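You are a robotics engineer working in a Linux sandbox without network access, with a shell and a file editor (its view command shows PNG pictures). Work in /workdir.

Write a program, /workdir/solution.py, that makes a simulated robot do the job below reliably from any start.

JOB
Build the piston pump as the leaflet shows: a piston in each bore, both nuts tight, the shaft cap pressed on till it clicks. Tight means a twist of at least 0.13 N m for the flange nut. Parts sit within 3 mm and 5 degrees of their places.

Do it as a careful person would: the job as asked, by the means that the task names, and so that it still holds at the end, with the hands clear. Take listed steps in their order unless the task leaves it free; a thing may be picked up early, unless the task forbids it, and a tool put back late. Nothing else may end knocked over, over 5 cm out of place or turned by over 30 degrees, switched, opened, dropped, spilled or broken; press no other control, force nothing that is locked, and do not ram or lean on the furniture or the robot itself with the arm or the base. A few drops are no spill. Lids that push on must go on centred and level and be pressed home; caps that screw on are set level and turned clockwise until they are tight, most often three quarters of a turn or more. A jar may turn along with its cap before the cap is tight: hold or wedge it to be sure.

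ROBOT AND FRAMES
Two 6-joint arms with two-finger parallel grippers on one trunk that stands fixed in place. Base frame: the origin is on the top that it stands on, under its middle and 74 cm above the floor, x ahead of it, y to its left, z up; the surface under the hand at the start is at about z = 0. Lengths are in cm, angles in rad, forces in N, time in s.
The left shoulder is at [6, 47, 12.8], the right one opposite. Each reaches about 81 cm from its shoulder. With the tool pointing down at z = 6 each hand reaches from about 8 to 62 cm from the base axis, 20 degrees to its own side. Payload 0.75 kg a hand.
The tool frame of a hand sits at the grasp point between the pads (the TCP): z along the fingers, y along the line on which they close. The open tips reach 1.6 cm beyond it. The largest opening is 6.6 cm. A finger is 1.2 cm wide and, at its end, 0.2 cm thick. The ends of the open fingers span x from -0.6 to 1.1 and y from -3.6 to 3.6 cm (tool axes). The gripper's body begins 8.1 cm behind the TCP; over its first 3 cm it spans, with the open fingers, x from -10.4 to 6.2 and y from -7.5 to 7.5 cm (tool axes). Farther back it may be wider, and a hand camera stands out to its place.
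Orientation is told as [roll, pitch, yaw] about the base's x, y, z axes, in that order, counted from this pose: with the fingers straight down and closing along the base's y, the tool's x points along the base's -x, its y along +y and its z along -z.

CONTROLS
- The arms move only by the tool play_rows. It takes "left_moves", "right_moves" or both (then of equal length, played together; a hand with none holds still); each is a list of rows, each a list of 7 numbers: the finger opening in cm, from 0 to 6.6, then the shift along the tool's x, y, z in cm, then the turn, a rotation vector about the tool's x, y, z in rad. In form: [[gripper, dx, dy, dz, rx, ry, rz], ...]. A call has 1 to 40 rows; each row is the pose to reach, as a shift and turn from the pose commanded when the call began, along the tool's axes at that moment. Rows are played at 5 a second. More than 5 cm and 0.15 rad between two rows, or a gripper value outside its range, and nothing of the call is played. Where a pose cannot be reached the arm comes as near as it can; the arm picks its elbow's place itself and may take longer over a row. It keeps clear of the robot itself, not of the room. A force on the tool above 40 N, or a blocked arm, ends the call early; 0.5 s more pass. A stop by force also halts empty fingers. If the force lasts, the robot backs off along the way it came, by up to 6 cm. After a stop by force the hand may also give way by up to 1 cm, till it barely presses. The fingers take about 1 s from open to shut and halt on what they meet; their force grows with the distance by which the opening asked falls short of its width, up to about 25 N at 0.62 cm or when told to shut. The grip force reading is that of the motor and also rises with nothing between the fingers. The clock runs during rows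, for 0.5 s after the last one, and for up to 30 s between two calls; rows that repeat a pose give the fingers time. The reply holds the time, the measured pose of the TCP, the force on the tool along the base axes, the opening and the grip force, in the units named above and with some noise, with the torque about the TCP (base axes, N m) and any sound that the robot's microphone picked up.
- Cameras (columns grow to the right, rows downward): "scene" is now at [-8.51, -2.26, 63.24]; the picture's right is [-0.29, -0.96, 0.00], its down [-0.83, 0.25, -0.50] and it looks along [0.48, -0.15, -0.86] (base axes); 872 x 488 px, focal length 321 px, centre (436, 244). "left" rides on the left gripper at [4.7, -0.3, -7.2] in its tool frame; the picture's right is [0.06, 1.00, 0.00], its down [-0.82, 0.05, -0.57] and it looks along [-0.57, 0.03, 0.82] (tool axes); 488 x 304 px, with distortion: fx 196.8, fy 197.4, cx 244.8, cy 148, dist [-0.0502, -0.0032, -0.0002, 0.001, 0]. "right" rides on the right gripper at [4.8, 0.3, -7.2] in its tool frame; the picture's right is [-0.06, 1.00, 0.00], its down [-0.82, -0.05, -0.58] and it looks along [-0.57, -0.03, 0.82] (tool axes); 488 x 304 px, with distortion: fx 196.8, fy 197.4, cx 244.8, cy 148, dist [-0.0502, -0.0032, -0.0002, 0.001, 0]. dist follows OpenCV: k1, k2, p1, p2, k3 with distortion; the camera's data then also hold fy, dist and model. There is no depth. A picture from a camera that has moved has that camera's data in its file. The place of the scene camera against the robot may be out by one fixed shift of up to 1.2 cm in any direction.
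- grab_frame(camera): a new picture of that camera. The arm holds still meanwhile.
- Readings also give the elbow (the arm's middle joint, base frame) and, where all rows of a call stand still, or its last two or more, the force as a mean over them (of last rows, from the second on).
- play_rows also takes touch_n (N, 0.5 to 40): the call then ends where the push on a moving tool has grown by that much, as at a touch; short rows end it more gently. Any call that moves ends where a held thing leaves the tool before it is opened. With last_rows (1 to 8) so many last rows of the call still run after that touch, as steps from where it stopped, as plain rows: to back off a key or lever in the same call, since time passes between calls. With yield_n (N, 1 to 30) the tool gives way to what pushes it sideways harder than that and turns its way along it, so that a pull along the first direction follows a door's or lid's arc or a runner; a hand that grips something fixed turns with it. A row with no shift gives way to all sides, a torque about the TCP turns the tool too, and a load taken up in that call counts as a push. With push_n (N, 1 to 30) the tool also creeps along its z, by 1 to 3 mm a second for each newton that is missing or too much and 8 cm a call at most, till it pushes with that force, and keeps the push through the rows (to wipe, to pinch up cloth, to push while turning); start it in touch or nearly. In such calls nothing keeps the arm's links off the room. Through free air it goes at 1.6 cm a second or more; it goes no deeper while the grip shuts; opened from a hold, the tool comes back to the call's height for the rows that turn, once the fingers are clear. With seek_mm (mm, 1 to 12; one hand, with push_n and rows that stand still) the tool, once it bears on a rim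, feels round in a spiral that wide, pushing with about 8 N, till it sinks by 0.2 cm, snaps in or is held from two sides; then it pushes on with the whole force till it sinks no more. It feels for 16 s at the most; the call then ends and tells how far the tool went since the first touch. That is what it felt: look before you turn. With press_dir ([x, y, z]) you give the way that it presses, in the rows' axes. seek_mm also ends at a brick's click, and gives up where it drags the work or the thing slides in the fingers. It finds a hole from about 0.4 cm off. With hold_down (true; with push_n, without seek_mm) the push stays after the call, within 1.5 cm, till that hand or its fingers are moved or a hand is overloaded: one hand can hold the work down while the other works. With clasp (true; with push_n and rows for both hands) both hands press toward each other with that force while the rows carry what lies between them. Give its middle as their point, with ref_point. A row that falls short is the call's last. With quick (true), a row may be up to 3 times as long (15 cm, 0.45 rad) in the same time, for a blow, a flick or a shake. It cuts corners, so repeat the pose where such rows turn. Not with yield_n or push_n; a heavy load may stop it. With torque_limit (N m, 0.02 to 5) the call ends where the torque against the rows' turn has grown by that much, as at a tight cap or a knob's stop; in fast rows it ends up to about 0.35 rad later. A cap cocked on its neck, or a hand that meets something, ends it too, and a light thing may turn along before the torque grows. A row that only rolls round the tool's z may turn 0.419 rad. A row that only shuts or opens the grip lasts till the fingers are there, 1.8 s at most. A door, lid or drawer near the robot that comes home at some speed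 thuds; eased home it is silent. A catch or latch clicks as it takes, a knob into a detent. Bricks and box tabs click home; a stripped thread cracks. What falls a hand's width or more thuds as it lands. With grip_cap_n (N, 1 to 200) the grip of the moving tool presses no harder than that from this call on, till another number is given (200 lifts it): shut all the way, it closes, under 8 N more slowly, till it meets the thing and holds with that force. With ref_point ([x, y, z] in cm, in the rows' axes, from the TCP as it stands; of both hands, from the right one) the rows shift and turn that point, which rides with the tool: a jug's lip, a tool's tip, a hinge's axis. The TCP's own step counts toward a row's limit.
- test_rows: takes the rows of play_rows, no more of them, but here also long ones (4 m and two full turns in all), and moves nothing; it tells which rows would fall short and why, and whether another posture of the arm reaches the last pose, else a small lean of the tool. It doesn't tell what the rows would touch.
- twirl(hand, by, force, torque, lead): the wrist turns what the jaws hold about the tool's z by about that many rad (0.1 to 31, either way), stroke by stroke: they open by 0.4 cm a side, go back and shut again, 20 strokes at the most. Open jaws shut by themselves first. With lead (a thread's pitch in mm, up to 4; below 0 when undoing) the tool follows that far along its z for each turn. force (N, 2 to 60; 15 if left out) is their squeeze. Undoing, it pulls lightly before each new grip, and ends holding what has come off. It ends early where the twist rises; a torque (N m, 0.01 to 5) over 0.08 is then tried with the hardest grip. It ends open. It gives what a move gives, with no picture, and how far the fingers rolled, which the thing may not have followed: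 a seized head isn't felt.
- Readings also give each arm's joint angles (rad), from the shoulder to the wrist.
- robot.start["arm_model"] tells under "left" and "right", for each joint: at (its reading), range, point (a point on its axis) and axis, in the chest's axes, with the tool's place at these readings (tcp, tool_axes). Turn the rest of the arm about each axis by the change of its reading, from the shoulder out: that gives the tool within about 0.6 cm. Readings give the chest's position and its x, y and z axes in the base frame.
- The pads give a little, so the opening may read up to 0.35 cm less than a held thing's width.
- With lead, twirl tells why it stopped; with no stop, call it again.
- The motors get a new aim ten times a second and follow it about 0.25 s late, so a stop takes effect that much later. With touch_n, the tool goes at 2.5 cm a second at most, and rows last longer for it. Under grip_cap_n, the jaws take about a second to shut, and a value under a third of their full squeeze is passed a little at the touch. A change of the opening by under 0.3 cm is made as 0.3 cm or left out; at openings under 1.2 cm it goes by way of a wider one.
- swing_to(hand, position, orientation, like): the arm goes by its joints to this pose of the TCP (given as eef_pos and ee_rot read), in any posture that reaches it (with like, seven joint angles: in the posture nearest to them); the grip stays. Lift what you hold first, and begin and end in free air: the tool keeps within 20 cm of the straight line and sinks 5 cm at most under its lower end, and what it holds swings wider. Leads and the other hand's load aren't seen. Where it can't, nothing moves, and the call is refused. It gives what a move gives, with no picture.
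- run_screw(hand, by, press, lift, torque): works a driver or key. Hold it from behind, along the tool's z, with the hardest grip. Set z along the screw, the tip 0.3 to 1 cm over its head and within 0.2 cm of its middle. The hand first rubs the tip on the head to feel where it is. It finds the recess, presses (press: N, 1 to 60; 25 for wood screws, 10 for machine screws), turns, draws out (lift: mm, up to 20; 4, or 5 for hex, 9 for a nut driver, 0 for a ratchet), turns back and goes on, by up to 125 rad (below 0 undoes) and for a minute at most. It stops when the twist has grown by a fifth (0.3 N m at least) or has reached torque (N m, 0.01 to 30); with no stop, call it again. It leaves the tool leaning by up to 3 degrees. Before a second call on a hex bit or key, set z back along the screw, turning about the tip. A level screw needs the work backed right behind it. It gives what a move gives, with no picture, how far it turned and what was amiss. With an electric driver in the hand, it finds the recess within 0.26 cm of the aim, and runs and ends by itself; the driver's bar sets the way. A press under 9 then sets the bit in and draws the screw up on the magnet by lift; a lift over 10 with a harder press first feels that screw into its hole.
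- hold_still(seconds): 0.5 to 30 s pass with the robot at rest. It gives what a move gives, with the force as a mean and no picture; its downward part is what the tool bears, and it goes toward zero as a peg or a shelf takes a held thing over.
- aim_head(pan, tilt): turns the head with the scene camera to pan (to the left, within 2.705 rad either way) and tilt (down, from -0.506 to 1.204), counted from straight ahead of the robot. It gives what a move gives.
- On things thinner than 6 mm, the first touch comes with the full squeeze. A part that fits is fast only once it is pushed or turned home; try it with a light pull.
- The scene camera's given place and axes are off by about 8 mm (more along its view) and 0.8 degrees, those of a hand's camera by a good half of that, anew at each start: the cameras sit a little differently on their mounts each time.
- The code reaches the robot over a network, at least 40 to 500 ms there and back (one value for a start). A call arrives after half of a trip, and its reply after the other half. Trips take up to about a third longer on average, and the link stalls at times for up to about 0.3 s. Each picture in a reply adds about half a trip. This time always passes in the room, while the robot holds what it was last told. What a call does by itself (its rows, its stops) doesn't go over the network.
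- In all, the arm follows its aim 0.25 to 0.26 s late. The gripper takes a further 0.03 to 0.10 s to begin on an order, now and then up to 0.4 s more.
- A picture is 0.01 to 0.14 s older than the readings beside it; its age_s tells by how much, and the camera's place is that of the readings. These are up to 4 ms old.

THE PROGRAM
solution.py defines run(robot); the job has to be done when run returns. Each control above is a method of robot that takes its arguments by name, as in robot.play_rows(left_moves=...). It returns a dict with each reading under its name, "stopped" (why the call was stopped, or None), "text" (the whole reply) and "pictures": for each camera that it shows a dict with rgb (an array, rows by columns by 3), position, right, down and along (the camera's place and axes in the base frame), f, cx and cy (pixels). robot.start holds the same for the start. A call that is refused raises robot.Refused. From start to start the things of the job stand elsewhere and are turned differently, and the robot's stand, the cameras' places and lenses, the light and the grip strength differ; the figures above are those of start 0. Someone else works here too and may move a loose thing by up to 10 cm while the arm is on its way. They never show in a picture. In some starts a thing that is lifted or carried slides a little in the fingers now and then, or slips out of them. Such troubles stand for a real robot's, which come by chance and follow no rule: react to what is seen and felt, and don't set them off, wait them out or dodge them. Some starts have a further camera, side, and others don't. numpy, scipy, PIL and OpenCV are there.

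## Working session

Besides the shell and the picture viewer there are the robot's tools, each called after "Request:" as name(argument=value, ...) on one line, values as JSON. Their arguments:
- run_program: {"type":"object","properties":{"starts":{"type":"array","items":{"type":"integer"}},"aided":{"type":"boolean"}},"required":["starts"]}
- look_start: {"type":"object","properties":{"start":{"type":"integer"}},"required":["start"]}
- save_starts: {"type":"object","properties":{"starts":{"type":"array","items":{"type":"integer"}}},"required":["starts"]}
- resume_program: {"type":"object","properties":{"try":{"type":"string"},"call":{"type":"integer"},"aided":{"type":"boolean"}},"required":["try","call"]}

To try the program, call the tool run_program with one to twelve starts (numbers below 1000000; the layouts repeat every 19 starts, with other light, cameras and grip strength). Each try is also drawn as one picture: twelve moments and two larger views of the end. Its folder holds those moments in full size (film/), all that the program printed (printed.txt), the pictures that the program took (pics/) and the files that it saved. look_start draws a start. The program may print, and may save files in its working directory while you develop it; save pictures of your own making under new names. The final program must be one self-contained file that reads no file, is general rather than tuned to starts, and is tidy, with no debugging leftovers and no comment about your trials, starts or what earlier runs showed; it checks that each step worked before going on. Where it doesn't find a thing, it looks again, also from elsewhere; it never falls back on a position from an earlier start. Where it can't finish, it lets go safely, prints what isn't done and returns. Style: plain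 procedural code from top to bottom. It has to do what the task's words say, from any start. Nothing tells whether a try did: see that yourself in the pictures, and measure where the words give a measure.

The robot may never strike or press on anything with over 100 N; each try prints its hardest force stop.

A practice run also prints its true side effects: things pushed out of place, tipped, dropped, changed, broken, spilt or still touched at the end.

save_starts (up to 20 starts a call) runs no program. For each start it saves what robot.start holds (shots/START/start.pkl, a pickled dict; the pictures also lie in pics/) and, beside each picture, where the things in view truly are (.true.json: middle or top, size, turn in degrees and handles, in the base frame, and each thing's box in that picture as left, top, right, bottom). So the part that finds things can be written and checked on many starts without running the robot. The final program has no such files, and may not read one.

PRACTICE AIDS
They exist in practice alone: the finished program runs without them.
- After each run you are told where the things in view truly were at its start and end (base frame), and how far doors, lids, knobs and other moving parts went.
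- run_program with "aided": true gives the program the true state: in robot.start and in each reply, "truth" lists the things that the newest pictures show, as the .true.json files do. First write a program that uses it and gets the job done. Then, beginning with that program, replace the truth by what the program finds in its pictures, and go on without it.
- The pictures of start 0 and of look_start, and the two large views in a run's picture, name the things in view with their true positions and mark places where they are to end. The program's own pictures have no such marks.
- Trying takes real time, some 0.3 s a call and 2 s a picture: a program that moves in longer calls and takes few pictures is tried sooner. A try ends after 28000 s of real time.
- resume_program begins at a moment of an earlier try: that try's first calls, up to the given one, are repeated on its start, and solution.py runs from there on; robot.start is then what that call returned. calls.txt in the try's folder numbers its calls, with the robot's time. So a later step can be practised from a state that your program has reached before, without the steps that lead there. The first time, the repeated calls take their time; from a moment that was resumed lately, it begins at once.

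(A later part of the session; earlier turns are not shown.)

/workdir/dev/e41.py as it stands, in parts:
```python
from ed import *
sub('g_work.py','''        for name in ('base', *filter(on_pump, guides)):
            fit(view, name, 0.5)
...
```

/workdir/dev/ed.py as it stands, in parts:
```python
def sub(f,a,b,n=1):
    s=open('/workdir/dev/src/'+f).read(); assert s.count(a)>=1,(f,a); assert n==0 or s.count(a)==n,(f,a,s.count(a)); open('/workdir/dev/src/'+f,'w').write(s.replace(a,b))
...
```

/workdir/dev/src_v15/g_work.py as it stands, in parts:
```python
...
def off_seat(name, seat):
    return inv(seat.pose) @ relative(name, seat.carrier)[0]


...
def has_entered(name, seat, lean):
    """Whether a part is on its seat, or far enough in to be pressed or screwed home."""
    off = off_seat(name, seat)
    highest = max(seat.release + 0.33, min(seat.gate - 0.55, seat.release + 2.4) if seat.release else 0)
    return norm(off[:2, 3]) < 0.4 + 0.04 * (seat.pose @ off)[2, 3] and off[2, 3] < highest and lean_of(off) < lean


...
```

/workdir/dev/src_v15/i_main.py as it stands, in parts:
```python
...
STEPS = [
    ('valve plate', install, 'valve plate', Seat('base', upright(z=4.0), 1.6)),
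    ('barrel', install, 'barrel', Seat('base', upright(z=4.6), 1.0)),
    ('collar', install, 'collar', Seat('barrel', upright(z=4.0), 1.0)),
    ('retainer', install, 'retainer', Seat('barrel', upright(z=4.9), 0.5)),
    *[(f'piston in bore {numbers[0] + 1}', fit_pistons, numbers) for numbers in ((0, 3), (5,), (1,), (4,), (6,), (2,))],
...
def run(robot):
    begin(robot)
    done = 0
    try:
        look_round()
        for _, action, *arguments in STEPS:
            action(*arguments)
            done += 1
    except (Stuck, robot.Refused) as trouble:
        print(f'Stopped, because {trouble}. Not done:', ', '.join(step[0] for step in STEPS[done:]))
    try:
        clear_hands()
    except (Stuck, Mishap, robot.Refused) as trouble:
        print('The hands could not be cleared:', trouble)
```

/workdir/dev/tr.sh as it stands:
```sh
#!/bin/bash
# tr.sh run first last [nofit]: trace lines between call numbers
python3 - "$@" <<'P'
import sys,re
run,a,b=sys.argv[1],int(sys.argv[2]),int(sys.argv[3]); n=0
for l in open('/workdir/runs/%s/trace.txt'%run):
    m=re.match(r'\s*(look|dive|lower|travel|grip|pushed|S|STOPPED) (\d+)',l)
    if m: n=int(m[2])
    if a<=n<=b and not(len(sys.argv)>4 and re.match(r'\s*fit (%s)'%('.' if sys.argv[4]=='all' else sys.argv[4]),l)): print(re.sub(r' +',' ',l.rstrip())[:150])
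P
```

```bash
cd /workdir/dev; sed -n 1,96p src/a_geometry.py; cat src/d_find.py
```

```text
"""Assembles the piston pump with two arms and their hand cameras.

Every thing has an edge model. Fitting these models to the pictures feeds one Kalman filter, which holds the poses
of the things together with the errors of the arms and cameras. Lengths are in cm, angles in rad.
"""
from collections import namedtuple

import cv2
import numpy as np
from scipy.spatial.transform import Rotation

HANDS = ('left', 'right')
ARMS = {}
BODIES = {}
STATE = {}
TURN = 2 * np.pi
inv = np.linalg.inv
norm = np.linalg.norm


class Mishap(Exception):
    """The part that it names is not where it should be, and has to be found again."""


class Stuck(Exception):
    """The job cannot go on."""


# ---------------------------------------------------------------- poses

def frame(position=(0, 0, 0), rotation=(0, 0, 0)):
    pose = np.eye(4)
    pose[:3, :3] = cv2.Rodrigues(np.array(rotation, float))[0]
    pose[:3, 3] = position
    return pose


def upright(x=0.0, y=0.0, z=0.0, yaw=0.0):
    return frame((x, y, z), (0, 0, yaw))


def raised(pose, height):
    return upright(z=height) @ pose


def twist(pose):
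    return np.r_[pose[:3, 3], Rotation.from_matrix(pose[:3, :3]).as_rotvec()]


def adjoint(pose):
    turn = pose[:3, :3]
    return np.block([[turn, np.cross(pose[:3, 3], turn.T).T], [np.zeros((3, 3)), turn]])


def moved(pose, points):
    return points @ pose[:3, :3].T + pose[:3, 3]


def carried(pose, edges):
    return np.c_[moved(pose, edges[:, :3]), edges[:, 3:] @ pose[:3, :3].T]


def yaw_of(pose):
    return np.arctan2(pose[1, 0], pose[0, 0])


def lean_of(pose):
    return np.arccos(np.clip(pose[2, 2], -1, 1))


def levelled(pose):
    return upright(*pose[:3, 3], yaw_of(pose))


def wrapped(angle, period=TURN):
    return (angle + period / 2) % period - period / 2


def grid(xs, ys, zs):
    return np.stack(np.meshgrid(xs, ys, zs), -1).reshape(-1, 3)


def polar(radius, angle):
    return radius * np.cos(angle), radius * np.sin(angle)


# ---------------------------------------------------------------- shapes
# A shape is a list of pieces: ('edge', points with tangents), ('wall', an upright cylinder whose outline depends
# on the view) and ('solid', the faces of a convex volume, which hides edges and is kept clear of).

FACES = 22


def ring(radius, z, x=0.0, y=0.0, start=0.0, end=TURN):
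    count = int(np.clip(max(radius, 1.3) * (end - start) / 0.3, 6, 44))
    angle = start + (end - start) * (np.arange(count) + 0.5) / count
# ---------------------------------------------------------------- finding things

ON_TABLE = (5, 5, 0.02, 0.001, 0.001, 0.3)
IN_RACK = (0.05, 0.05, 0.02, 0.005, 0.005, 0.05)
SEATED = (0.06, 0.06, 0.03, 0.015, 0.015, 0.2)
GUIDED = (0.06, 0.06, 0.25, 0.012, 0.012, 0.2)
PERCHED = (0.08, 0.08, 0.15, 0.07, 0.07, 0.2)
NUDGED = np.array([0.5, 0.5, 0.02, 0.003, 0.003, 0.08])
PAINTED = {'base': ('blue', 22, 12), 'plate rack': ('green', 25, 8), 'piston rack': ('green', 17, 8.4),
           'shaft rack': ('green', 16, 9)}
HUES = {'green': (80, 185), 'blue': (195, 240)}
LANDMARKS = (*PAINTED, 'barrel', 'housing')


def camera_of(view):
    return true_tool(view['hand'], view['q']) @ BODIES[view['camera']]['pose']


def on_plane(view, pixels, height):
    camera = pose_of(view['camera'])
    rays = np.c_[(pixels - view['centre']) / view['focal'], np.ones(len(pixels))] @ camera[:3, :3].T
    return camera[:3, 3] + rays * (height - camera[2, 3]) / np.minimum(rays[:, 2:], -0.01)


def in_work_area(points):
    return np.min([norm(points[..., :2] - arm['shoulder'][:2], axis=-1) for arm in ARMS.values()], 0) < 76


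def painted(view, colour):
    hue, saturation, value = cv2.split(cv2.cvtColor(np.maximum(view['image'], 0), cv2.COLOR_RGB2HSV))
    mask = (hue > HUES[colour][0]) & (hue < HUES[colour][1]) & (saturation > 0.2) & (value > 35) & (view['valid'] > 0)
    return mask.astype(np.uint8)


def ends_painted(view, name, pose):
    """From -1 to 1: whether a rack's paint reaches to its ends and no farther. By their edges alone, the sockets of a
    rack that is turned round and shifted can fit nearly as well."""
    colour, length, width = PAINTED[name]
    mask, across = painted(view, colour).astype(np.float32), np.linspace(-0.4, 0.4, 7) * width
    inside, outside = (moved(pose, grid(np.array([-1, 1]) * (length / 2 + beyond), across, (z,)))
                       for beyond, z in ((-0.6, 1.2), (0.8, 0)))
    return sample(mask, project(view, inside)[None]).mean() - sample(mask, project(view, outside)[None]).mean()


def patches(view, colour):
    """Patches of a paint as rectangles on the table: middle, direction, length and width."""
    mask = cv2.morphologyEx(painted(view, colour), cv2.MORPH_CLOSE, np.ones((3, 3)))
    found = []
    for contour in cv2.findContours(mask, cv2.RETR_EXTERNAL, cv2.CHAIN_APPROX_NONE)[0]:
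        points = on_plane(view, contour[:, 0], 1.2)
        if cv2.contourArea(contour) > 150 and in_work_area(points).all():
            middle, sides, angle = cv2.minAreaRect(points[:, :2].astype(np.float32))
            if 4 < min(sides) < 18 and 8 < max(sides) < 31:
                found.append((np.array(middle), np.radians(angle + 90 * (sides[1] > sides[0])), max(sides), min(sides)))
    return found


def drop_body(name):
    for child in children(name):
        drop_body(child)
    STATE['spare'].append(BODIES.pop(name)['slot'])


def lose(name):
    """Forgets a thing that is not where it was, but not where to begin looking for it."""
    STATE['leads'] = [lead for lead in STATE['leads'] if lead[1] != name]
    if name in BODIES:
        STATE['last_seen'].update(dict.fromkeys([name, *children(name)], pose_of(name)[:3, 3]))
        drop_body(name)


def enter(name, pose):
    """Enters a thing that stands on the table, a rack together with its parts."""
    place_body(name, None, pose, ON_TABLE)
    for part, position in RACKS.get(name, {}).items():
        if part in STATE['stock']:
            place_body(part, name, frame(position), IN_RACK)


def choose(view, guesses):
    """Tries (name, pose) guesses on a picture and keeps the best, if it is good and clearly the best at its place.
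    Guesses that are nearly good enough become leads for a closer look."""
    results = []
    for name, pose in guesses:
        enter(name, pose)
        found = best_fit(view, name, (0.6, 0.6, 0.6, 0.03, 0.03, 0.05))
        drop_body(name)
        if found['merit'] > 0.38 and found['share'] > 0.6:
            bonus = 0.2 * ends_painted(view, name, found['pose']) if name in RACKS else 0
            results.append((found['merit'] + bonus, name, pose, found))
    results.sort(key=lambda result: -result[0])
    for rank, name, pose, found in results[:1]:
        rivals = [other[0] for other in results if name in RACKS and norm(twist(inv(found['pose']) @ other[3]['pose'])) > 1.5]
        if found['merit'] > 0.5 and rank > max(rivals, default=0) + 0.08:
            enter(name, pose)
            take_in(name, view['camera'], found['pose'], found['cov'])
    STATE['leads'] += [(rank, name, pose[:3, 3]) for rank, name, pose, _ in results if name not in BODIES]


def seen_at(view, points, spots):
    """A body's points in the camera's frame, for each (x, y, z, yaw) spot in the room at which it may stand."""
    flat = np.exp(1j * spots[:, 3:]) * (points[:, 0] + 1j * points[:, 1])
    return moved(inv(camera_of(view)), np.dstack([flat.real, flat.imag, points[:, 2] + 0 * flat.real]) + spots[:, None, :3])


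def agreement(view, edges, spots, blur):
    """How well the picture bears out these edges at each spot."""
    scores = [[]]
    for first in range(0, len(spots), 4000):
        points, ahead = (seen_at(view, edges[:, :3] + step * edges[:, 3:], spots[first:first + 4000]) for step in (0, 0.1))
        pixels = project(view, points)
        along = project(view, ahead) - pixels
        weights = -doubled(along / (norm(along, axis=2, keepdims=True) + 1e-9))
        scores.append(((sample(edge_field(view, blur), pixels) * weights).sum(2) * (points[..., 2] > 2)).mean(1))
    return np.concatenate(scores)


def circles_of(edges):
    """The edges that stay the same as a part turns about its axis."""
    return edges[(np.abs((edges[:, :2] * edges[:, 3:5]).sum(1)) < 1e-6) & (edges[:, 5] == 0)]


def round_guesses(view, name, height=0.0):
    """Where on the table a round part may stand, judged by the circles on top of it."""
    rows, columns = np.mgrid[8:view['image'].shape[0] - 8:1.5, 8:view['image'].shape[1] - 8:1.5]
    edges = np.vstack(pieces_of(shape_of_kind(name), 'edge'))
    top = edges[:, 2].max()
    circles = circles_of(edges[edges[:, 2] > 0.75 * top])
    points = on_plane(view, np.c_[columns.ravel(), rows.ravel()], height + top)
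    points = points[in_work_area(points) & (norm(points - pose_of(view['camera'])[:3, 3], axis=1) < 70)]
    spots = np.c_[points[:, :2], np.full(len(points), height), np.zeros(len(points))]
    circles = circles[::1 + len(circles) // 60]
    scores = agreement(view, circles, spots, 0.8)
    guesses = []
    while len(guesses) < 6 and scores.max(initial=0) > 0.2:
        spot = spots[scores.argmax()]
        scores[norm(spots - spot, axis=1) < 1.5] = 0
        turned = spot + np.outer(np.arange(0, TURN / part_of(name).symmetry, 0.06), (0, 0, 0, 1))
        guesses.append(upright(*turned[agreement(view, edges[edges[:, 2] > 0], turned, 0.8).argmax()]))
    return guesses


def shape_of_kind(name):
    return SHAPES[kind_of(name)]


def places_of(names):
    return [pose_of(name)[:3, 3] for name in names if name in BODIES]


def is_near(point, places, distance):
    return any(norm(place[:2] - point[:2]) < distance for place in places)


def is_taken(point, name):
    """Whether something other than this thing stands at a place on the table."""
    return clearance(np.array([[*point[:2], 0.5]]), obstacles([name, 'leaflet'])[1:]) < 1


def survey(view):
    """Fits the things that are known and looks for the others."""
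    loose = [name for name in LANDMARKS if name in BODIES and BODIES[name]['parent'] is None]
    shares = {name: visible_edges(view, name)[1] for name in loose}
    for name in sorted(loose, key=lambda known: (known not in PAINTED, -shares[known])):
        plain = shares[name] > 0.75 and norm(relative(name, view['camera'])[0][:3, 3]) < 55
        if shares[name] > 0.4 and not fit(view, name, 0.42) and plain and name != 'base' and not track(view, name, NUDGED):
            lose(name)
    for colour in HUES:
        for middle, direction, length, width in patches(view, colour):
            names = [name for name, paint in PAINTED.items() if paint[0] == colour]
            missing = [name for name in names if name not in BODIES and not is_near(middle, places_of(names), 8)]
            # From above, the retainer on its rack looks like the barrel.
            if missing and 'barrel' in STATE['stock'] and is_near(middle, places_of(['barrel']), 5):
                drop_body('barrel')
            choose(view, [(name, upright(*middle, 0, direction + flip) @ upright(shift))
                          for name in missing for flip in (0, np.pi) for shift in (-2, 0, 2)
                          if -1.5 < length - PAINTED[name][1] < 3 and -1.2 < width - PAINTED[name][2] < 4])
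            STATE['leads'] += [(0.3, name, np.array([*middle, 0])) for name in missing]
    for name in ('barrel', 'housing'):
        if name in loose and name in BODIES and name in STATE['stock'] and is_taken(pose_of(name)[:3, 3], name):
            drop_body(name)
        if name not in BODIES and name in STATE['stock']:
            choose(view, [(name, pose) for pose in round_guesses(view, name) if not is_taken(pose[:3, 3], name)])


def print_map(view):
    """Positive where the picture shows printed paper, negative on bare floor and on colours."""
    _, saturation, value = cv2.split(cv2.cvtColor(np.maximum(view['image'], 0), cv2.COLOR_RGB2HSV))
    busy = cv2.blur((norm(view['fields'][0], axis=2) > 0.55).astype(np.float32), (13, 13))
    grey = np.clip((0.32 - cv2.GaussianBlur(saturation, (0, 0), 1.5)) / 0.06, 0, 1)
    rating = grey * np.clip(busy * 5 - 0.2, -0.2, 1) - (1 - grey)
    return cv2.GaussianBlur((rating * (value > 50) * view['valid']).astype(np.float32), (0, 0), 3)


def find_leaflet(views):
    """Finds the leaflet's stand, so that the arms can keep clear of it. It stands behind the pump's base."""
    base = pose_of('base')
    spots = np.mgrid[-45:46:2.5, 10:61:2.5, 0:1, -0.8:0.81:0.1].reshape(4, -1).T
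    spots = np.c_[moved(base, spots[:, :3]), spots[:, 3] + yaw_of(base)]
    face = np.array([(x, 15.3 * up, 26.4 * up) for x in np.linspace(-19, 19, 6) for up in (0.08, 0.36, 0.64, 0.92)])
    edges = np.vstack(pieces_of(SHAPES['leaflet'], 'edge'))
    maps = [print_map(view) for view in views]
    for blur, keep, scatter in ((0, 100, 2.0), (4, 60, 1.2), (2.5, 20, 0.6), (1.5, 10, 0.3), (0.8, 1, 0)):
        scores = 0
        for view, printed in zip(views, maps):
            points = seen_at(view, face, spots)
            scores += (sample(printed, project(view, points)) * (points[..., 2] > 2)).mean(1)
            scores += 1.5 * agreement(view, edges, spots, blur) if blur else 0
        spots = np.repeat(spots[np.argsort(-scores)[:keep]], 2000 // keep, 0)
        spots += RANDOM.standard_normal(spots.shape) * (1, 1, 0, 0.04) * scatter
    if scores.max() > 0.4:
        place_body('leaflet', 'base', inv(base) @ upright(*spots[0]), np.full(6, 1e-4))
    return scores.max() > 0.4


def face_base(views):
    """The base's outline is the same either way round. Its yellow ports tell its front."""
    ports = np.array([(x, y, 2.4) for x in (-2.1, 2.1) for y in (-4.9, -4.5, -4.1)])
    front = 0
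    for view in views:
        for side in (1, -1):
            points = moved(inv(camera_of(view)) @ pose_of('base'), ports * (1, side, 1))
            red, green, blue = sample(view['image'], project(view, points)[None])[0].T
            front += side * np.sum(np.maximum(2 * green - red - blue - 25, 0) * (red > green) * (points[:, 2] > 2))
    if front < 0:
        slot, signs = BODIES['base']['slot'], np.array([-1, -1, 1, -1, -1, 1])
        BODIES['base']['pose'] = BODIES['base']['pose'] @ upright(yaw=np.pi)
        STATE['cov'][slot, :] *= signs[:, None]
        STATE['cov'][:, slot] *= signs
```

View /workdir/runs/075_start120/film.png

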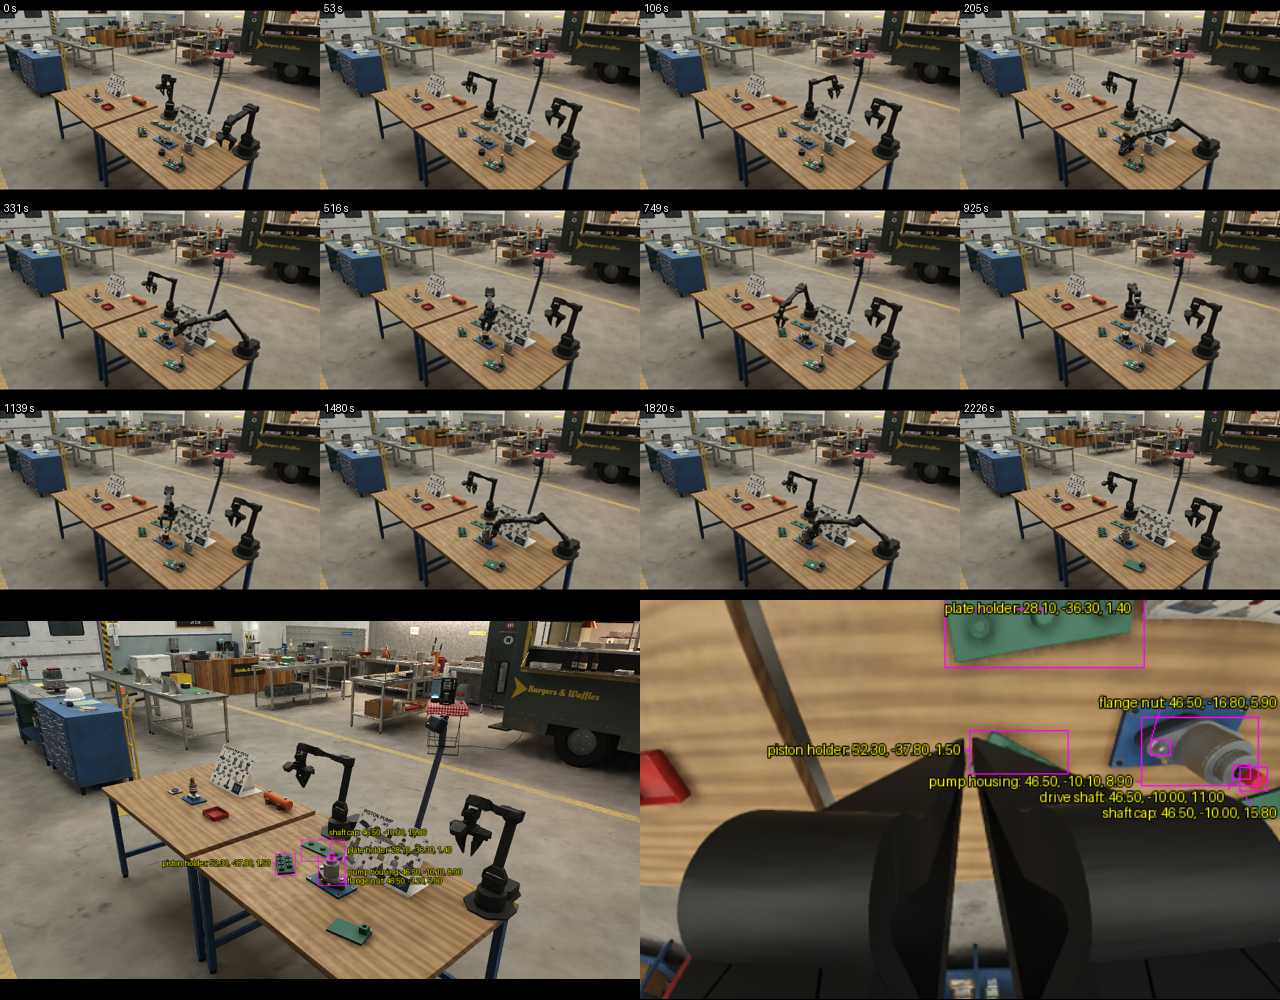

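```bash
cd /workdir/dev && cat > /tmp/ps.py <<'E'
import glob,re,sys,numpy as np
for pre in sys.argv[1:]:
    R=[]
    for f in sorted(glob.glob('/workdir/runs/%s_start*/trace.txt'%pre)):
        t=open(f).read()
        for m in re.finditer(r"PRESS \['piston \d'\](.*?)onseat piston \d (\w+) *(\[.*?\])?",t,re.S):
            R.append([float(x) for x in m[3][1:-1].split()] if m[3] else [np.nan]*6)
    R=np.array(R); ok=~np.isnan(R[:,0]); print(pre,len(R),'missed',(~ok).sum()); R=R[ok]
    for nm,v in (('off',np.hypot(R[:,0],R[:,1])),('z',R[:,2]),('lean',np.hypot(R[:,3],R[:,4]))): print('  ',nm,np.percentile(v,[0,10,50,90,97,100]).round(2))
E
python3 /tmp/ps.py 074 075; ./tr.sh 075_start114 486 512 all | cut -c1-130;  ./tr.sh 075_start114 871 884 'base|barrel|shaft|retainer|ev' | cut -c1-130
```

```text
074 60 missed 3
   off [0.   0.05 0.11 0.18 0.2  0.25]
   z [0.   1.19 1.48 1.79 2.42 3.59]
   lean [0.   0.01 0.02 0.04 0.05 0.07]
075 62 missed 2
   off [0.   0.03 0.09 0.18 0.24 0.27]
   z [0.02 1.48 1.72 2.04 2.18 3.52]
   lean [0.   0.01 0.03 0.05 0.05 0.06]
 dive 486 [-0.1 0.8 -0.5] rot [ 1. -0. -1.] n 8 trim [-1. 2. -2. -0. 4. -1.]
 dive 487 [ 0.1 0.6 -0.6] rot [ 4. 0. -1.] n 9 trim [-2. 1. -1. 0. 2. -1.]
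 dive 488 [0.5 0.3 1.2] rot [-4. 3. -0.] n 9 trim [-2. 1. -1. 0. 2. -1.]
 lower 489 [23.26 0.26 15.79] lag [1.4 0.6 5.2] [1.2, 2.7, 11.7]
 lower 490 [23.29 0.23 15.55] lag [2.1 0.3 7.9] [0.8, 2.7, 10.4]
 lower 491 [23.25 0.17 15.04] lag [1.9 0.7 6.5] [0.1, 0.5, 10.0]
 pushed 491 left -0.23 [ 0.3 0.2 -2.3]
 lower 492 [23.25 0.17 15.04] lag [0. 0. 0.8] [1.5, 3.2, 3.9]
 look 493 right
 hold True [-0.27 0. 0.85 0.06 -0.03 -2.55]
 slide 494 [23.25 0.17 16.5 ]
 look 495 right
 hold True [-0.27 0. 0.85 0.07 -0.03 -2.55]
 dive 496 [ 0.1 -0. -0.1] rot [-0. 1. -1.] n 10 trim [-2. 1. -1. 1. 3. -1.]
 dive 497 [ 0.5 -0.3 1. ] rot [ 0. -1. 1.] n 10 trim [-2. 1. -1. 1. 3. -1.]
 lower 498 [23.18 0.1 14.99] lag [ 0.6 -0. 5.7] [4.7, 10.2, 6.0]
!! MISHAP bearing ['lower', 'follow', 'send'] [23.05 -0.07 15.36]
== checkpoint mishap499 call 499 t 1004.1 cpu 55
 grip 500 3.8899999999999997 -> width 3.88 force 0.1
 slide 501 [23.1 0.19 18.63]
 LOOK AT [23.1 -0.04 12.08] 9.4 0
 travel 502 right [22.07 -2.86 21.48] miss [-0.02 0.05 0.09] t 1010.8
 look 503 right
 onseat bearing True [ 0.02 0.02 4.86 0.03 -0.01 -0.14]
!! FOUND bearing barrel [23.04 -0.01 15.84 0.02 -0.01 0.06]
 LOOK AT [23.15 -0.18 16.33] 6 0
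 travel 504 right [22.12 -3. 22.33] miss [-0. 0.01 0.14] t 1014.3
 look 505 right
TAKE bearing left tilt 0.15 [23.04 -0.01 15.84]
 travel 506 right [ 32. -47. 36.] miss [ 0.11 -0.14 0.02] t 1020.9
 travel 507 left [23.1 -0.18 21.81] miss [ 0.15 0. -0.15] t 1026.0
 look 508 left
 dive 509 [-0.2 0.3 1.3] rot [ 5. 4. -0.] n 1 trim [ 0. 6. -5. -3. 5. 1.]
 look 510 left
 dive 511 [ 1. -0.5 -0.8] rot [-3. -2. -3.] n 2 trim [ 1. 3. -1. -2. 2. 3.]
 dive 512 [0.7 0.1 0.9] rot [ 3. -1. 3.] n 3 trim [ 0. 3. 0. -1. 2. 1.]
STOPPED 871 stopped in row 5 (left hand): the torque grew by the amount asked; the commanded pose is n
 S 871 [22.95 6.91 7.57] q6 0.908 [0 0 0 0 0 0] -0.09 [1.3, -2.1, -3.9] 1.65 1782.0
 S 872 [22.96 6.91 7.57] q6 0.915 [-1 0 0 1 0 24] 0.18 [-1.6, 2.1, -0.2] 1.65 1783.5
 S 873 [22.96 6.92 7.57] q6 0.932 [ 0 -1 2 0 -3 37] 0.28 [-0.8, 2.4, -1.6] 1.67 1784.8
 S 874 [22.95 6.93 7.57] q6 0.960 [ 0 0 1 -1 -2 38] 0.28 [0.1, 0.3, 2.0] 1.67 1786.3
 S 875 [22.96 6.93 7.57] q6 0.995 [-1 0 0 1 -1 33] 0.34 [-0.7, 2.6, 0.4] 1.69 1787.7
 grip 876 2.8 -> width 2.79 force 0.1
 slide 877 [23.02 6.78 11.55]
 look 878 left
 fit housing 0.61/0.57 [ 0.03 -0.01 -0.01 -0. 0. 0. ]
 fit nut 2 0.36/1.00 [ 0.07 0.01 -0.06 0.02 -0.01 0.11]
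 fit nut 2 0.39/1.00 [-0.01 0.04 0.01 0.04 0.04 0.1 ]
!! MISHAP nut 2 ['fit_nut', 'tighten', 'check_nut'] [22.98 6.75 5.45]
== checkpoint mishap878 call 878 t 1791.2 cpu 71
 fit LOSE nut 2
 grip 879 3.99 -> width 3.99 force 0.0
 slide 880 [23.12 6.71 16.42]
 LOOK AT [22.99 6.75 6.6 ] 5.8 0
 travel 882 left [22.99 6.75 12.4 ] miss [ 0.06 -0.14 -0.1 ] t 1800.8
 look 883 left
 fit housing 0.63/0.73 [ 0.02 -0.01 -0.01 0. 0. 0. ]
 fit nut 2 0.70/0.73 [ 0.04 -0.04 0.02 -0.01 -0.01 0.07]
 fit nut 2 0.62/1.00 [-0.03 -0.07 -0.51 -0. -0.01 0.07]
 fit nut 2 0.53/1.00 [-0.12 -0.16 -0.74 -0.01 -0.06 0.05]
 onseat nut 2 True [ 0.04 -0.04 0.02 -0.01 -0.01 0.07]
!! FOUND nut 2 base [22.95 6.71 5.21 -0.01 -0. -1.5 ]
 travel 884 left [22.99 6.88 11.24] miss [-0.1 0.08 0.06] t 1805.2
```

```bash
cd /workdir/dev && ./tr.sh 075_start114 436 486 'base|barrel|retainer|ev|thrust' | cut -c1-130; ./tr.sh 075_start114 512 545 all | cut -c1-130
```

```text
 lower 436 [23.2 -0.19 16.32] lag [-0.9 0.3 -0.7] [0.6, -2.4, 2.0]
 lower 437 [23.12 -0.3 15.48] lag [-0.5 -0.6 -1.4] [0.4, -1.6, 1.8]
 lower 438 [23.23 -0.25 14.73] lag [-0.6 0.2 -0.5] [0.9, -1.8, 2.8]
 lower 439 [23.11 -0.28 13.94] lag [-0.8 -0.9 -0.9] [0.2, -1.9, 1.6]
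 lower 440 [23.31 -0.3 13.18] lag [-0. 0.4 -0.6] [-1.1, -2.3, 2.0]
 lower 441 [23.14 -0.25 12.38] lag [-0.7 -0.5 -1.1] [0.7, -1.5, 2.5]
 lower 442 [23.2 -0.33 12.12] lag [ 0.1 -0.5 1.1] [-1.4, -3.2, 6.2]
 lower 443 [23.2 -0.35 12.08] lag [ 0.7 -0.7 2.9] [-1.0, -0.3, 7.2]
 pushed 443 left 0.00 [ 0.8 -0.3 0. ]
 lower 444 [23.21 -0.37 12.09] lag [0.2 0.1 0.9] [1.7, -5.6, 5.9]
 look 445 left
 hold True [-0.55 0.02 -1.5 -0.08 0.15 -0.9 ]
 grip 446 6.6 -> width 6.59 force 0.0
 slide 447 [23.07 -0.18 15.23]
 look 448 left
 fit shaft 0.61/0.65 [ 0.05 0.01 -0.02 0.03 0. -0.11]
 slide 449 [23.01 -0.04 19.12]
 rests thrust plate [ 0. -0.02 -0.03 0.01 -0. 0. ]
== checkpoint s11 call 449 t 904.6 cpu 51
STEP 12 bearing
TAKE bearing right tilt 0.00 [ 18.71 -26.37 1.2 ]
 travel 450 left [32. 47. 36.] miss [-0.04 0.1 0.03] t 910.6
 travel 451 right [ 18.93 -26.07 14.13] miss [0.02 0.12 0.03] t 914.3
 look 452 right
 fit right fingers 0.83/1.00 [-0. -0. 0. -0. 0. -0.]
 fit shaft rack 0.78/0.81 [ 0.01 0. 0.01 -0. -0. -0. ]
 fit shaft rack 0.78/0.81 [ 0.01 -0. 0.01 -0. -0. -0. ]
 fit bearing 0.88/1.00 [-0. 0.01 -0.02 0. 0. 0. ]
 fit bearing 0.88/1.00 [-0. 0.01 -0.02 0. 0. 0. ]
 dive 453 [0.6 0.5 0.1] rot [-2. 3. -4.] n 3 trim [-3. -3. 5. 1. -2. -3.]
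 look 454 right
 fit right fingers 0.91/1.00 [ 0. -0. -0. -0. -0. -0.]
 fit shaft rack 0.64/0.62 [-0.01 -0.03 0.07 -0. -0. -0. ]
 fit shaft rack 0.64/0.62 [-0.01 -0.02 0.07 0. -0.01 -0. ]
 fit bearing 0.70/1.00 [-0.01 0.01 -0. 0. 0. -0.01]
 fit bearing 0.70/1.00 [-0. 0. 0. 0. 0. -0.06]
 dive 455 [-0.1 0.1 0.8] rot [ 1. 0. -1.] n 4 trim [-3. -3. 5. 2. -3. -3.]
 grip 456 0 -> width 3.39 force 23.3
 slide 457 [ 18.83 -26.13 6.99]
 look 458 right
 fit bearing 0.69/1.00 [ 0.01 -0. 0.01 0.01 0. -0. ]
 fit bearing 0.69/1.00 [ 0.01 -0. 0.01 0. 0. -0. ]
 fit bearing 0.70/1.00 [ 0.01 0.01 0. 0.02 -0. -0.01]
 hold True [-0.26 -0.01 -1.88 0.01 -0.01 -2.55]
PUT bearing barrel [ 0. 0. 6.4 0. 0. -1.5]
 travel 459 right [23.26 0.05 21.25] miss [ 0.23 0.16 -0.15] t 930.4
 look 460 right
 fit bearing 0.73/1.00 [ 0.01 -0.01 0.01 -0.01 -0.01 0. ]
 fit bearing 0.74/1.00 [ 0.01 -0.01 0.02 -0.01 -0.01 0. ]
 fit bearing 0.75/1.00 [ 0.02 -0.02 0.03 -0.01 -0.02 0. ]
 hold True [-0.28 -0.01 -1.87 -0. -0.01 -2.55]
 dive 461 [0.2 1.5 1. ] rot [-4. 3. 0.] n 1 trim [-4. 4. -3. 1. 4. -3.]
 look 462 right
 fit bearing 0.72/1.00 [ 0. 0. -0. 0. -0. -0.]
 fit bearing 0.73/1.00 [ 0. 0. -0. 0. -0. -0.]
 fit bearing 0.73/1.00 [ 0.01 -0. 0. 0. -0. -0. ]
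 hold True [-0.28 -0.01 -1.87 -0.01 -0.01 -2.55]
 dive 463 [ 0.3 -1. -0.5] rot [ 0. -0. -1.] n 2 trim [-2. 3. -2. 1. 4. -2.]
 dive 464 [ 0.5 -1.2 -0.4] rot [-1. -0. -1.] n 3 trim [-2. 2. -2. 1. 4. -0.]
 dive 465 [-0.2 -0.8 0.6] rot [ 0. -0. -1.] n 4 trim [-1. 2. -1. 1. 3. 0.]
 dive 466 [0.5 0. 3.9] rot [-10. 5. -3.] n 4 trim [-1. 2. -1. 1. 3. 0.]
 lower 467 [23.28 0.16 17.73] lag [1.7 0. 4.9] [2.6, 7.9, 14.2]
 lower 468 [23.24 0.1 17.72] lag [2. 0.2 8.6] [1.8, 5.0, 10.0]
 lower 469 [23.2 0.14 17.38] lag [ 2.3 0.7 10.6] [2.1, 5.3, 16.2]
 lower 470 [23.23 0.06 16.9 ] lag [2.5 0.6 9.1] [1.6, 7.7, 16.3]
 pushed 470 left -0.25 [ 0.7 0.2 -2.5]
 lower 471 [23.23 0.07 16.84] lag [0.1 0. 0.2] [1.0, 5.2, 3.7]
 look 472 right
 fit bearing 0.25/0.94 [ 0.03 -0. -0.01 0. -0. -0. ]
 fit bearing 0.71/0.94 [-0.01 0.02 0.91 0. 0.01 0. ]
 fit bearing 0.73/0.94 [-0.01 0.02 0.9 0. 0.01 0.02]
 hold True [-0.25 -0.01 -0.96 0. -0.01 -2.55]
 slide 473 [23.21 0. 18.4 ]
 look 474 right
 fit bearing 0.68/1.00 [ 0. 0. 0.01 0.01 0.01 -0. ]
 fit bearing 0.68/1.00 [ 0. 0. 0.01 0.01 0.01 -0. ]
 fit bearing 0.69/1.00 [-0.01 0.01 -0.01 0.01 0.02 -0.01]
 hold True [-0.25 -0.01 -0.95 0.02 -0.01 -2.55]
 dive 475 [ 0.2 -0.1 -1.8] rot [-0. -2. 3.] n 5 trim [-1. 2. -3. 0. 5. -0.]
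 dive 476 [-0.9 -0.2 2.6] rot [-4. 1. 5.] n 6 trim [-1. 5. -4. 0. 5. -2.]
 dive 477 [ 0.4 -0. -1.3] rot [ 4. -3. -1.] n 7 trim [-0. 3. -2. -0. 4. -1.]
 dive 478 [0.3 0.2 0.7] rot [-2. -1. 0.] n 7 trim [-0. 3. -2. -0. 4. -1.]
 lower 479 [23.15 0.01 16.79] lag [0.5 0.5 5.6] [2.5, 9.1, 11.4]
 lower 480 [23.13 0.08 16.42] lag [1.2 1.1 7.2] [1.6, 3.3, 9.0]
 lower 481 [23.17 0.03 15.85] lag [1.5 1.1 4.7] [-1.2, 1.7, 10.1]
 pushed 481 left -0.38 [ 0.7 0.4 -3.8]
 lower 482 [23.17 0.02 15.85] lag [-0.1 -0. 0.8] [2.4, 5.1, 4.5]
 look 483 right
 fit bearing 0.23/0.78 [-0.06 0.02 0.1 -0.01 -0.03 0. ]
 fit bearing 0.70/0.78 [-0.05 0.02 0.97 0. 0.01 -0. ]
 fit bearing 0.71/0.78 [-0.05 0.03 0.96 0.01 0.01 0.08]
 hold True [-0.22 -0. 0.01 0.03 -0.01 -2.55]
 slide 484 [23.13 -0.03 17.42]
 look 485 right
 fit bearing 0.66/1.00 [-0.01 0. -0. 0. 0.01 0. ]
 fit bearing 0.66/1.00 [-0.01 0.01 -0.01 0. 0.01 0. ]
 fit bearing 0.67/1.00 [-0.02 0.01 -0.02 0.01 0.01 -0.1 ]
 hold True [-0.22 -0. 0.01 0.04 -0.02 -2.55]
 dive 486 [-0.1 0.8 -0.5] rot [ 1. -0. -1.] n 8 trim [-1. 2. -2. -0. 4. -1.]
 dive 512 [0.7 0.1 0.9] rot [ 3. -1. 3.] n 3 trim [ 0. 3. 0. -1. 2. 1.]
 grip 513 0 -> width 3.39 force 22.7
 slide 514 [23.11 -0.11 21.34]
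 look 515 left
 hold True [-0.42 0.03 -1.79 0.12 0.1 1.34]
PUT bearing barrel [ 0. 0. 6.4 0. 0. -0.15]
 travel 516 left [23.24 -0.32 21.21] miss [-0.24 -0.05 -0. ] t 1040.7
 look 517 left
 hold True [-0.42 0.03 -1.8 0.14 0.12 1.34]
 dive 518 [0.1 1.1 0. ] rot [ 1. 1. -3.] n 1 trim [-2. 2. -4. -1. 4. 2.]
 look 519 left
 hold True [-0.43 0.03 -1.8 0.14 0.13 1.34]
 dive 520 [ 0.2 0.8 -0.7] rot [-3. 2. 4.] n 2 trim [-2. 1. -3. -2. 3. -1.]
 dive 521 [-0.2 0.7 -0.9] rot [-3. 1. 2.] n 3 trim [-2. 1. -3. -2. 2. -2.]
 dive 522 [ 0.7 0.4 -1.2] rot [2. 3. 4.] n 4 trim [-2. 1. -4. -3. 5. -3.]
 dive 523 [-0.7 0.3 1. ] rot [-1. -0. -2.] n 5 trim [-3. 1. -4. -3. 4. -3.]
 dive 524 [0.5 0.2 0.3] rot [ 6. 2. -5.] n 5 trim [-3. 1. -4. -3. 4. -3.]
 lower 525 [23.27 -0.31 17.66] lag [ 2.6 -0.5 5.3] [1.8, -3.4, 13.9]
 lower 526 [23.24 -0.37 17.62] lag [ 3.3 -1. 10.1] [2.6, -4.2, 12.9]
 lower 527 [23.24 -0.4 17.58] lag [ 3.7 -1. 14.6] [-0.5, -3.3, 19.3]
 lower 528 [23.24 -0.39 17.57] lag [ 3.8 -1. 19.1] [0.1, -1.1, 21.7]
 lower 529 [23.21 -0.41 17.44] lag [ 4. -1.3 22.5] [-2.0, 4.3, 17.9]
 lower 530 [23.23 -0.3 17.19] lag [ 5.6 -1.6 23.5] [-0.3, -1.0, 19.8]
 lower 531 [23.21 -0.29 16.97] lag [ 6. -1.7 23.8] [0.4, -4.6, 21.8]
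 pushed 531 left -0.16 [ 3.1 -1. -1.6]
 lower 532 [23.21 -0.29 16.97] lag [0. 0. 0.8] [2.6, -3.9, 1.8]
 look 533 left
 hold True [-0.43 0.03 -1.75 0.17 0.18 1.34]
 grip 534 4.5 -> width 4.52 force 0.0
 slide 535 [23.06 -0.21 20.36]
 rests bearing [ 0. 0. 4.3 -0. -0. -0. ]
PRESS ['bearing']
 travel 536 left [23.4 -0.04 21.51] miss [ 0.07 -0.12 -0.14] t 1084.5
 look 537 left
 onseat bearing True [ 0.01 -0.04 4.22 0.01 0.01 0.21]
 dive 538 [0.9 0.5 1.2] rot [7. 2. 2.] n 1 trim [-1. 3. -0. 0. 5. -4.]
 look 539 left
 dive 540 [-1.5 0.3 -0.1] rot [-0. 2. -3.] n 2 trim [-1. 7. -7. -1. 8. -2.]
 dive 541 [-0.1 -0.3 0.1] rot [-2. -1. -3.] n 3 trim [-1. 6. -5. -1. 7. -1.]
 lower 542 [23.42 -0.14 18.09] lag [ 0.3 -0.4 2.6] [4.5, -11.1, 5.3]
 lower 543 [23.42 -0.04 18.09] lag [-0.1 -0.2 9.6] [2.1, -9.8, 8.5]
 lower 544 [23.43 -0.22 18.01] lag [ 1.8 -0.9 13.6] [1.7, -6.3, 20.9]
 lower 545 [23.47 -0.21 17.88] lag [ 2. -0.4 17.4] [-0.8, -1.6, 19.9]
```

```bash
cd /workdir/dev && cat > e42.py <<'E'
from ed import *
sub('g_work.py','''    off = off_seat(name, seat)
    highest = max(seat.release + 0.33, min(seat.gate - 0.55, seat.release + 2.4) if seat.release else 0)
''','''    off, lead_in = off_seat(name, seat), 0.35 if name == 'bearing' else 0.55
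    highest = max(seat.release + 0.33, min(seat.gate - lead_in, seat.release + 2.4) if seat.release else 0)
''')
sub('i_main.py','''    except (Stuck, robot.Refused) as trouble:
        print(f'Stopped, because {trouble}. Not done:', ', '.join(step[0] for step in STEPS[done:]))
''','''    except troubles as trouble:
        print(f'Stopped: {trouble}. Not done:', ', '.join(step[0] for step in STEPS[done:]))
''')
sub('i_main.py','''    except (Stuck, Mishap, robot.Refused) as trouble:
''','''    except troubles as trouble:
''')
sub('i_main.py','''    done = 0
''','''    done, troubles = 0, (Stuck, Mishap, robot.Refused, np.linalg.LinAlgError)
''')
E
PYTHONPATH=. python3 e42.py && python3 und.py; tail -n 4 src/h_special.py | cat -A | tail -5; ./mk.sh pw.py && cp -r src src_v16
```

```text
unused ['fit_pistons', 'run']
long []
            recover(mishap.args[0])$
    raise Stuck(f'{name} does not get tight')$
$
$
```

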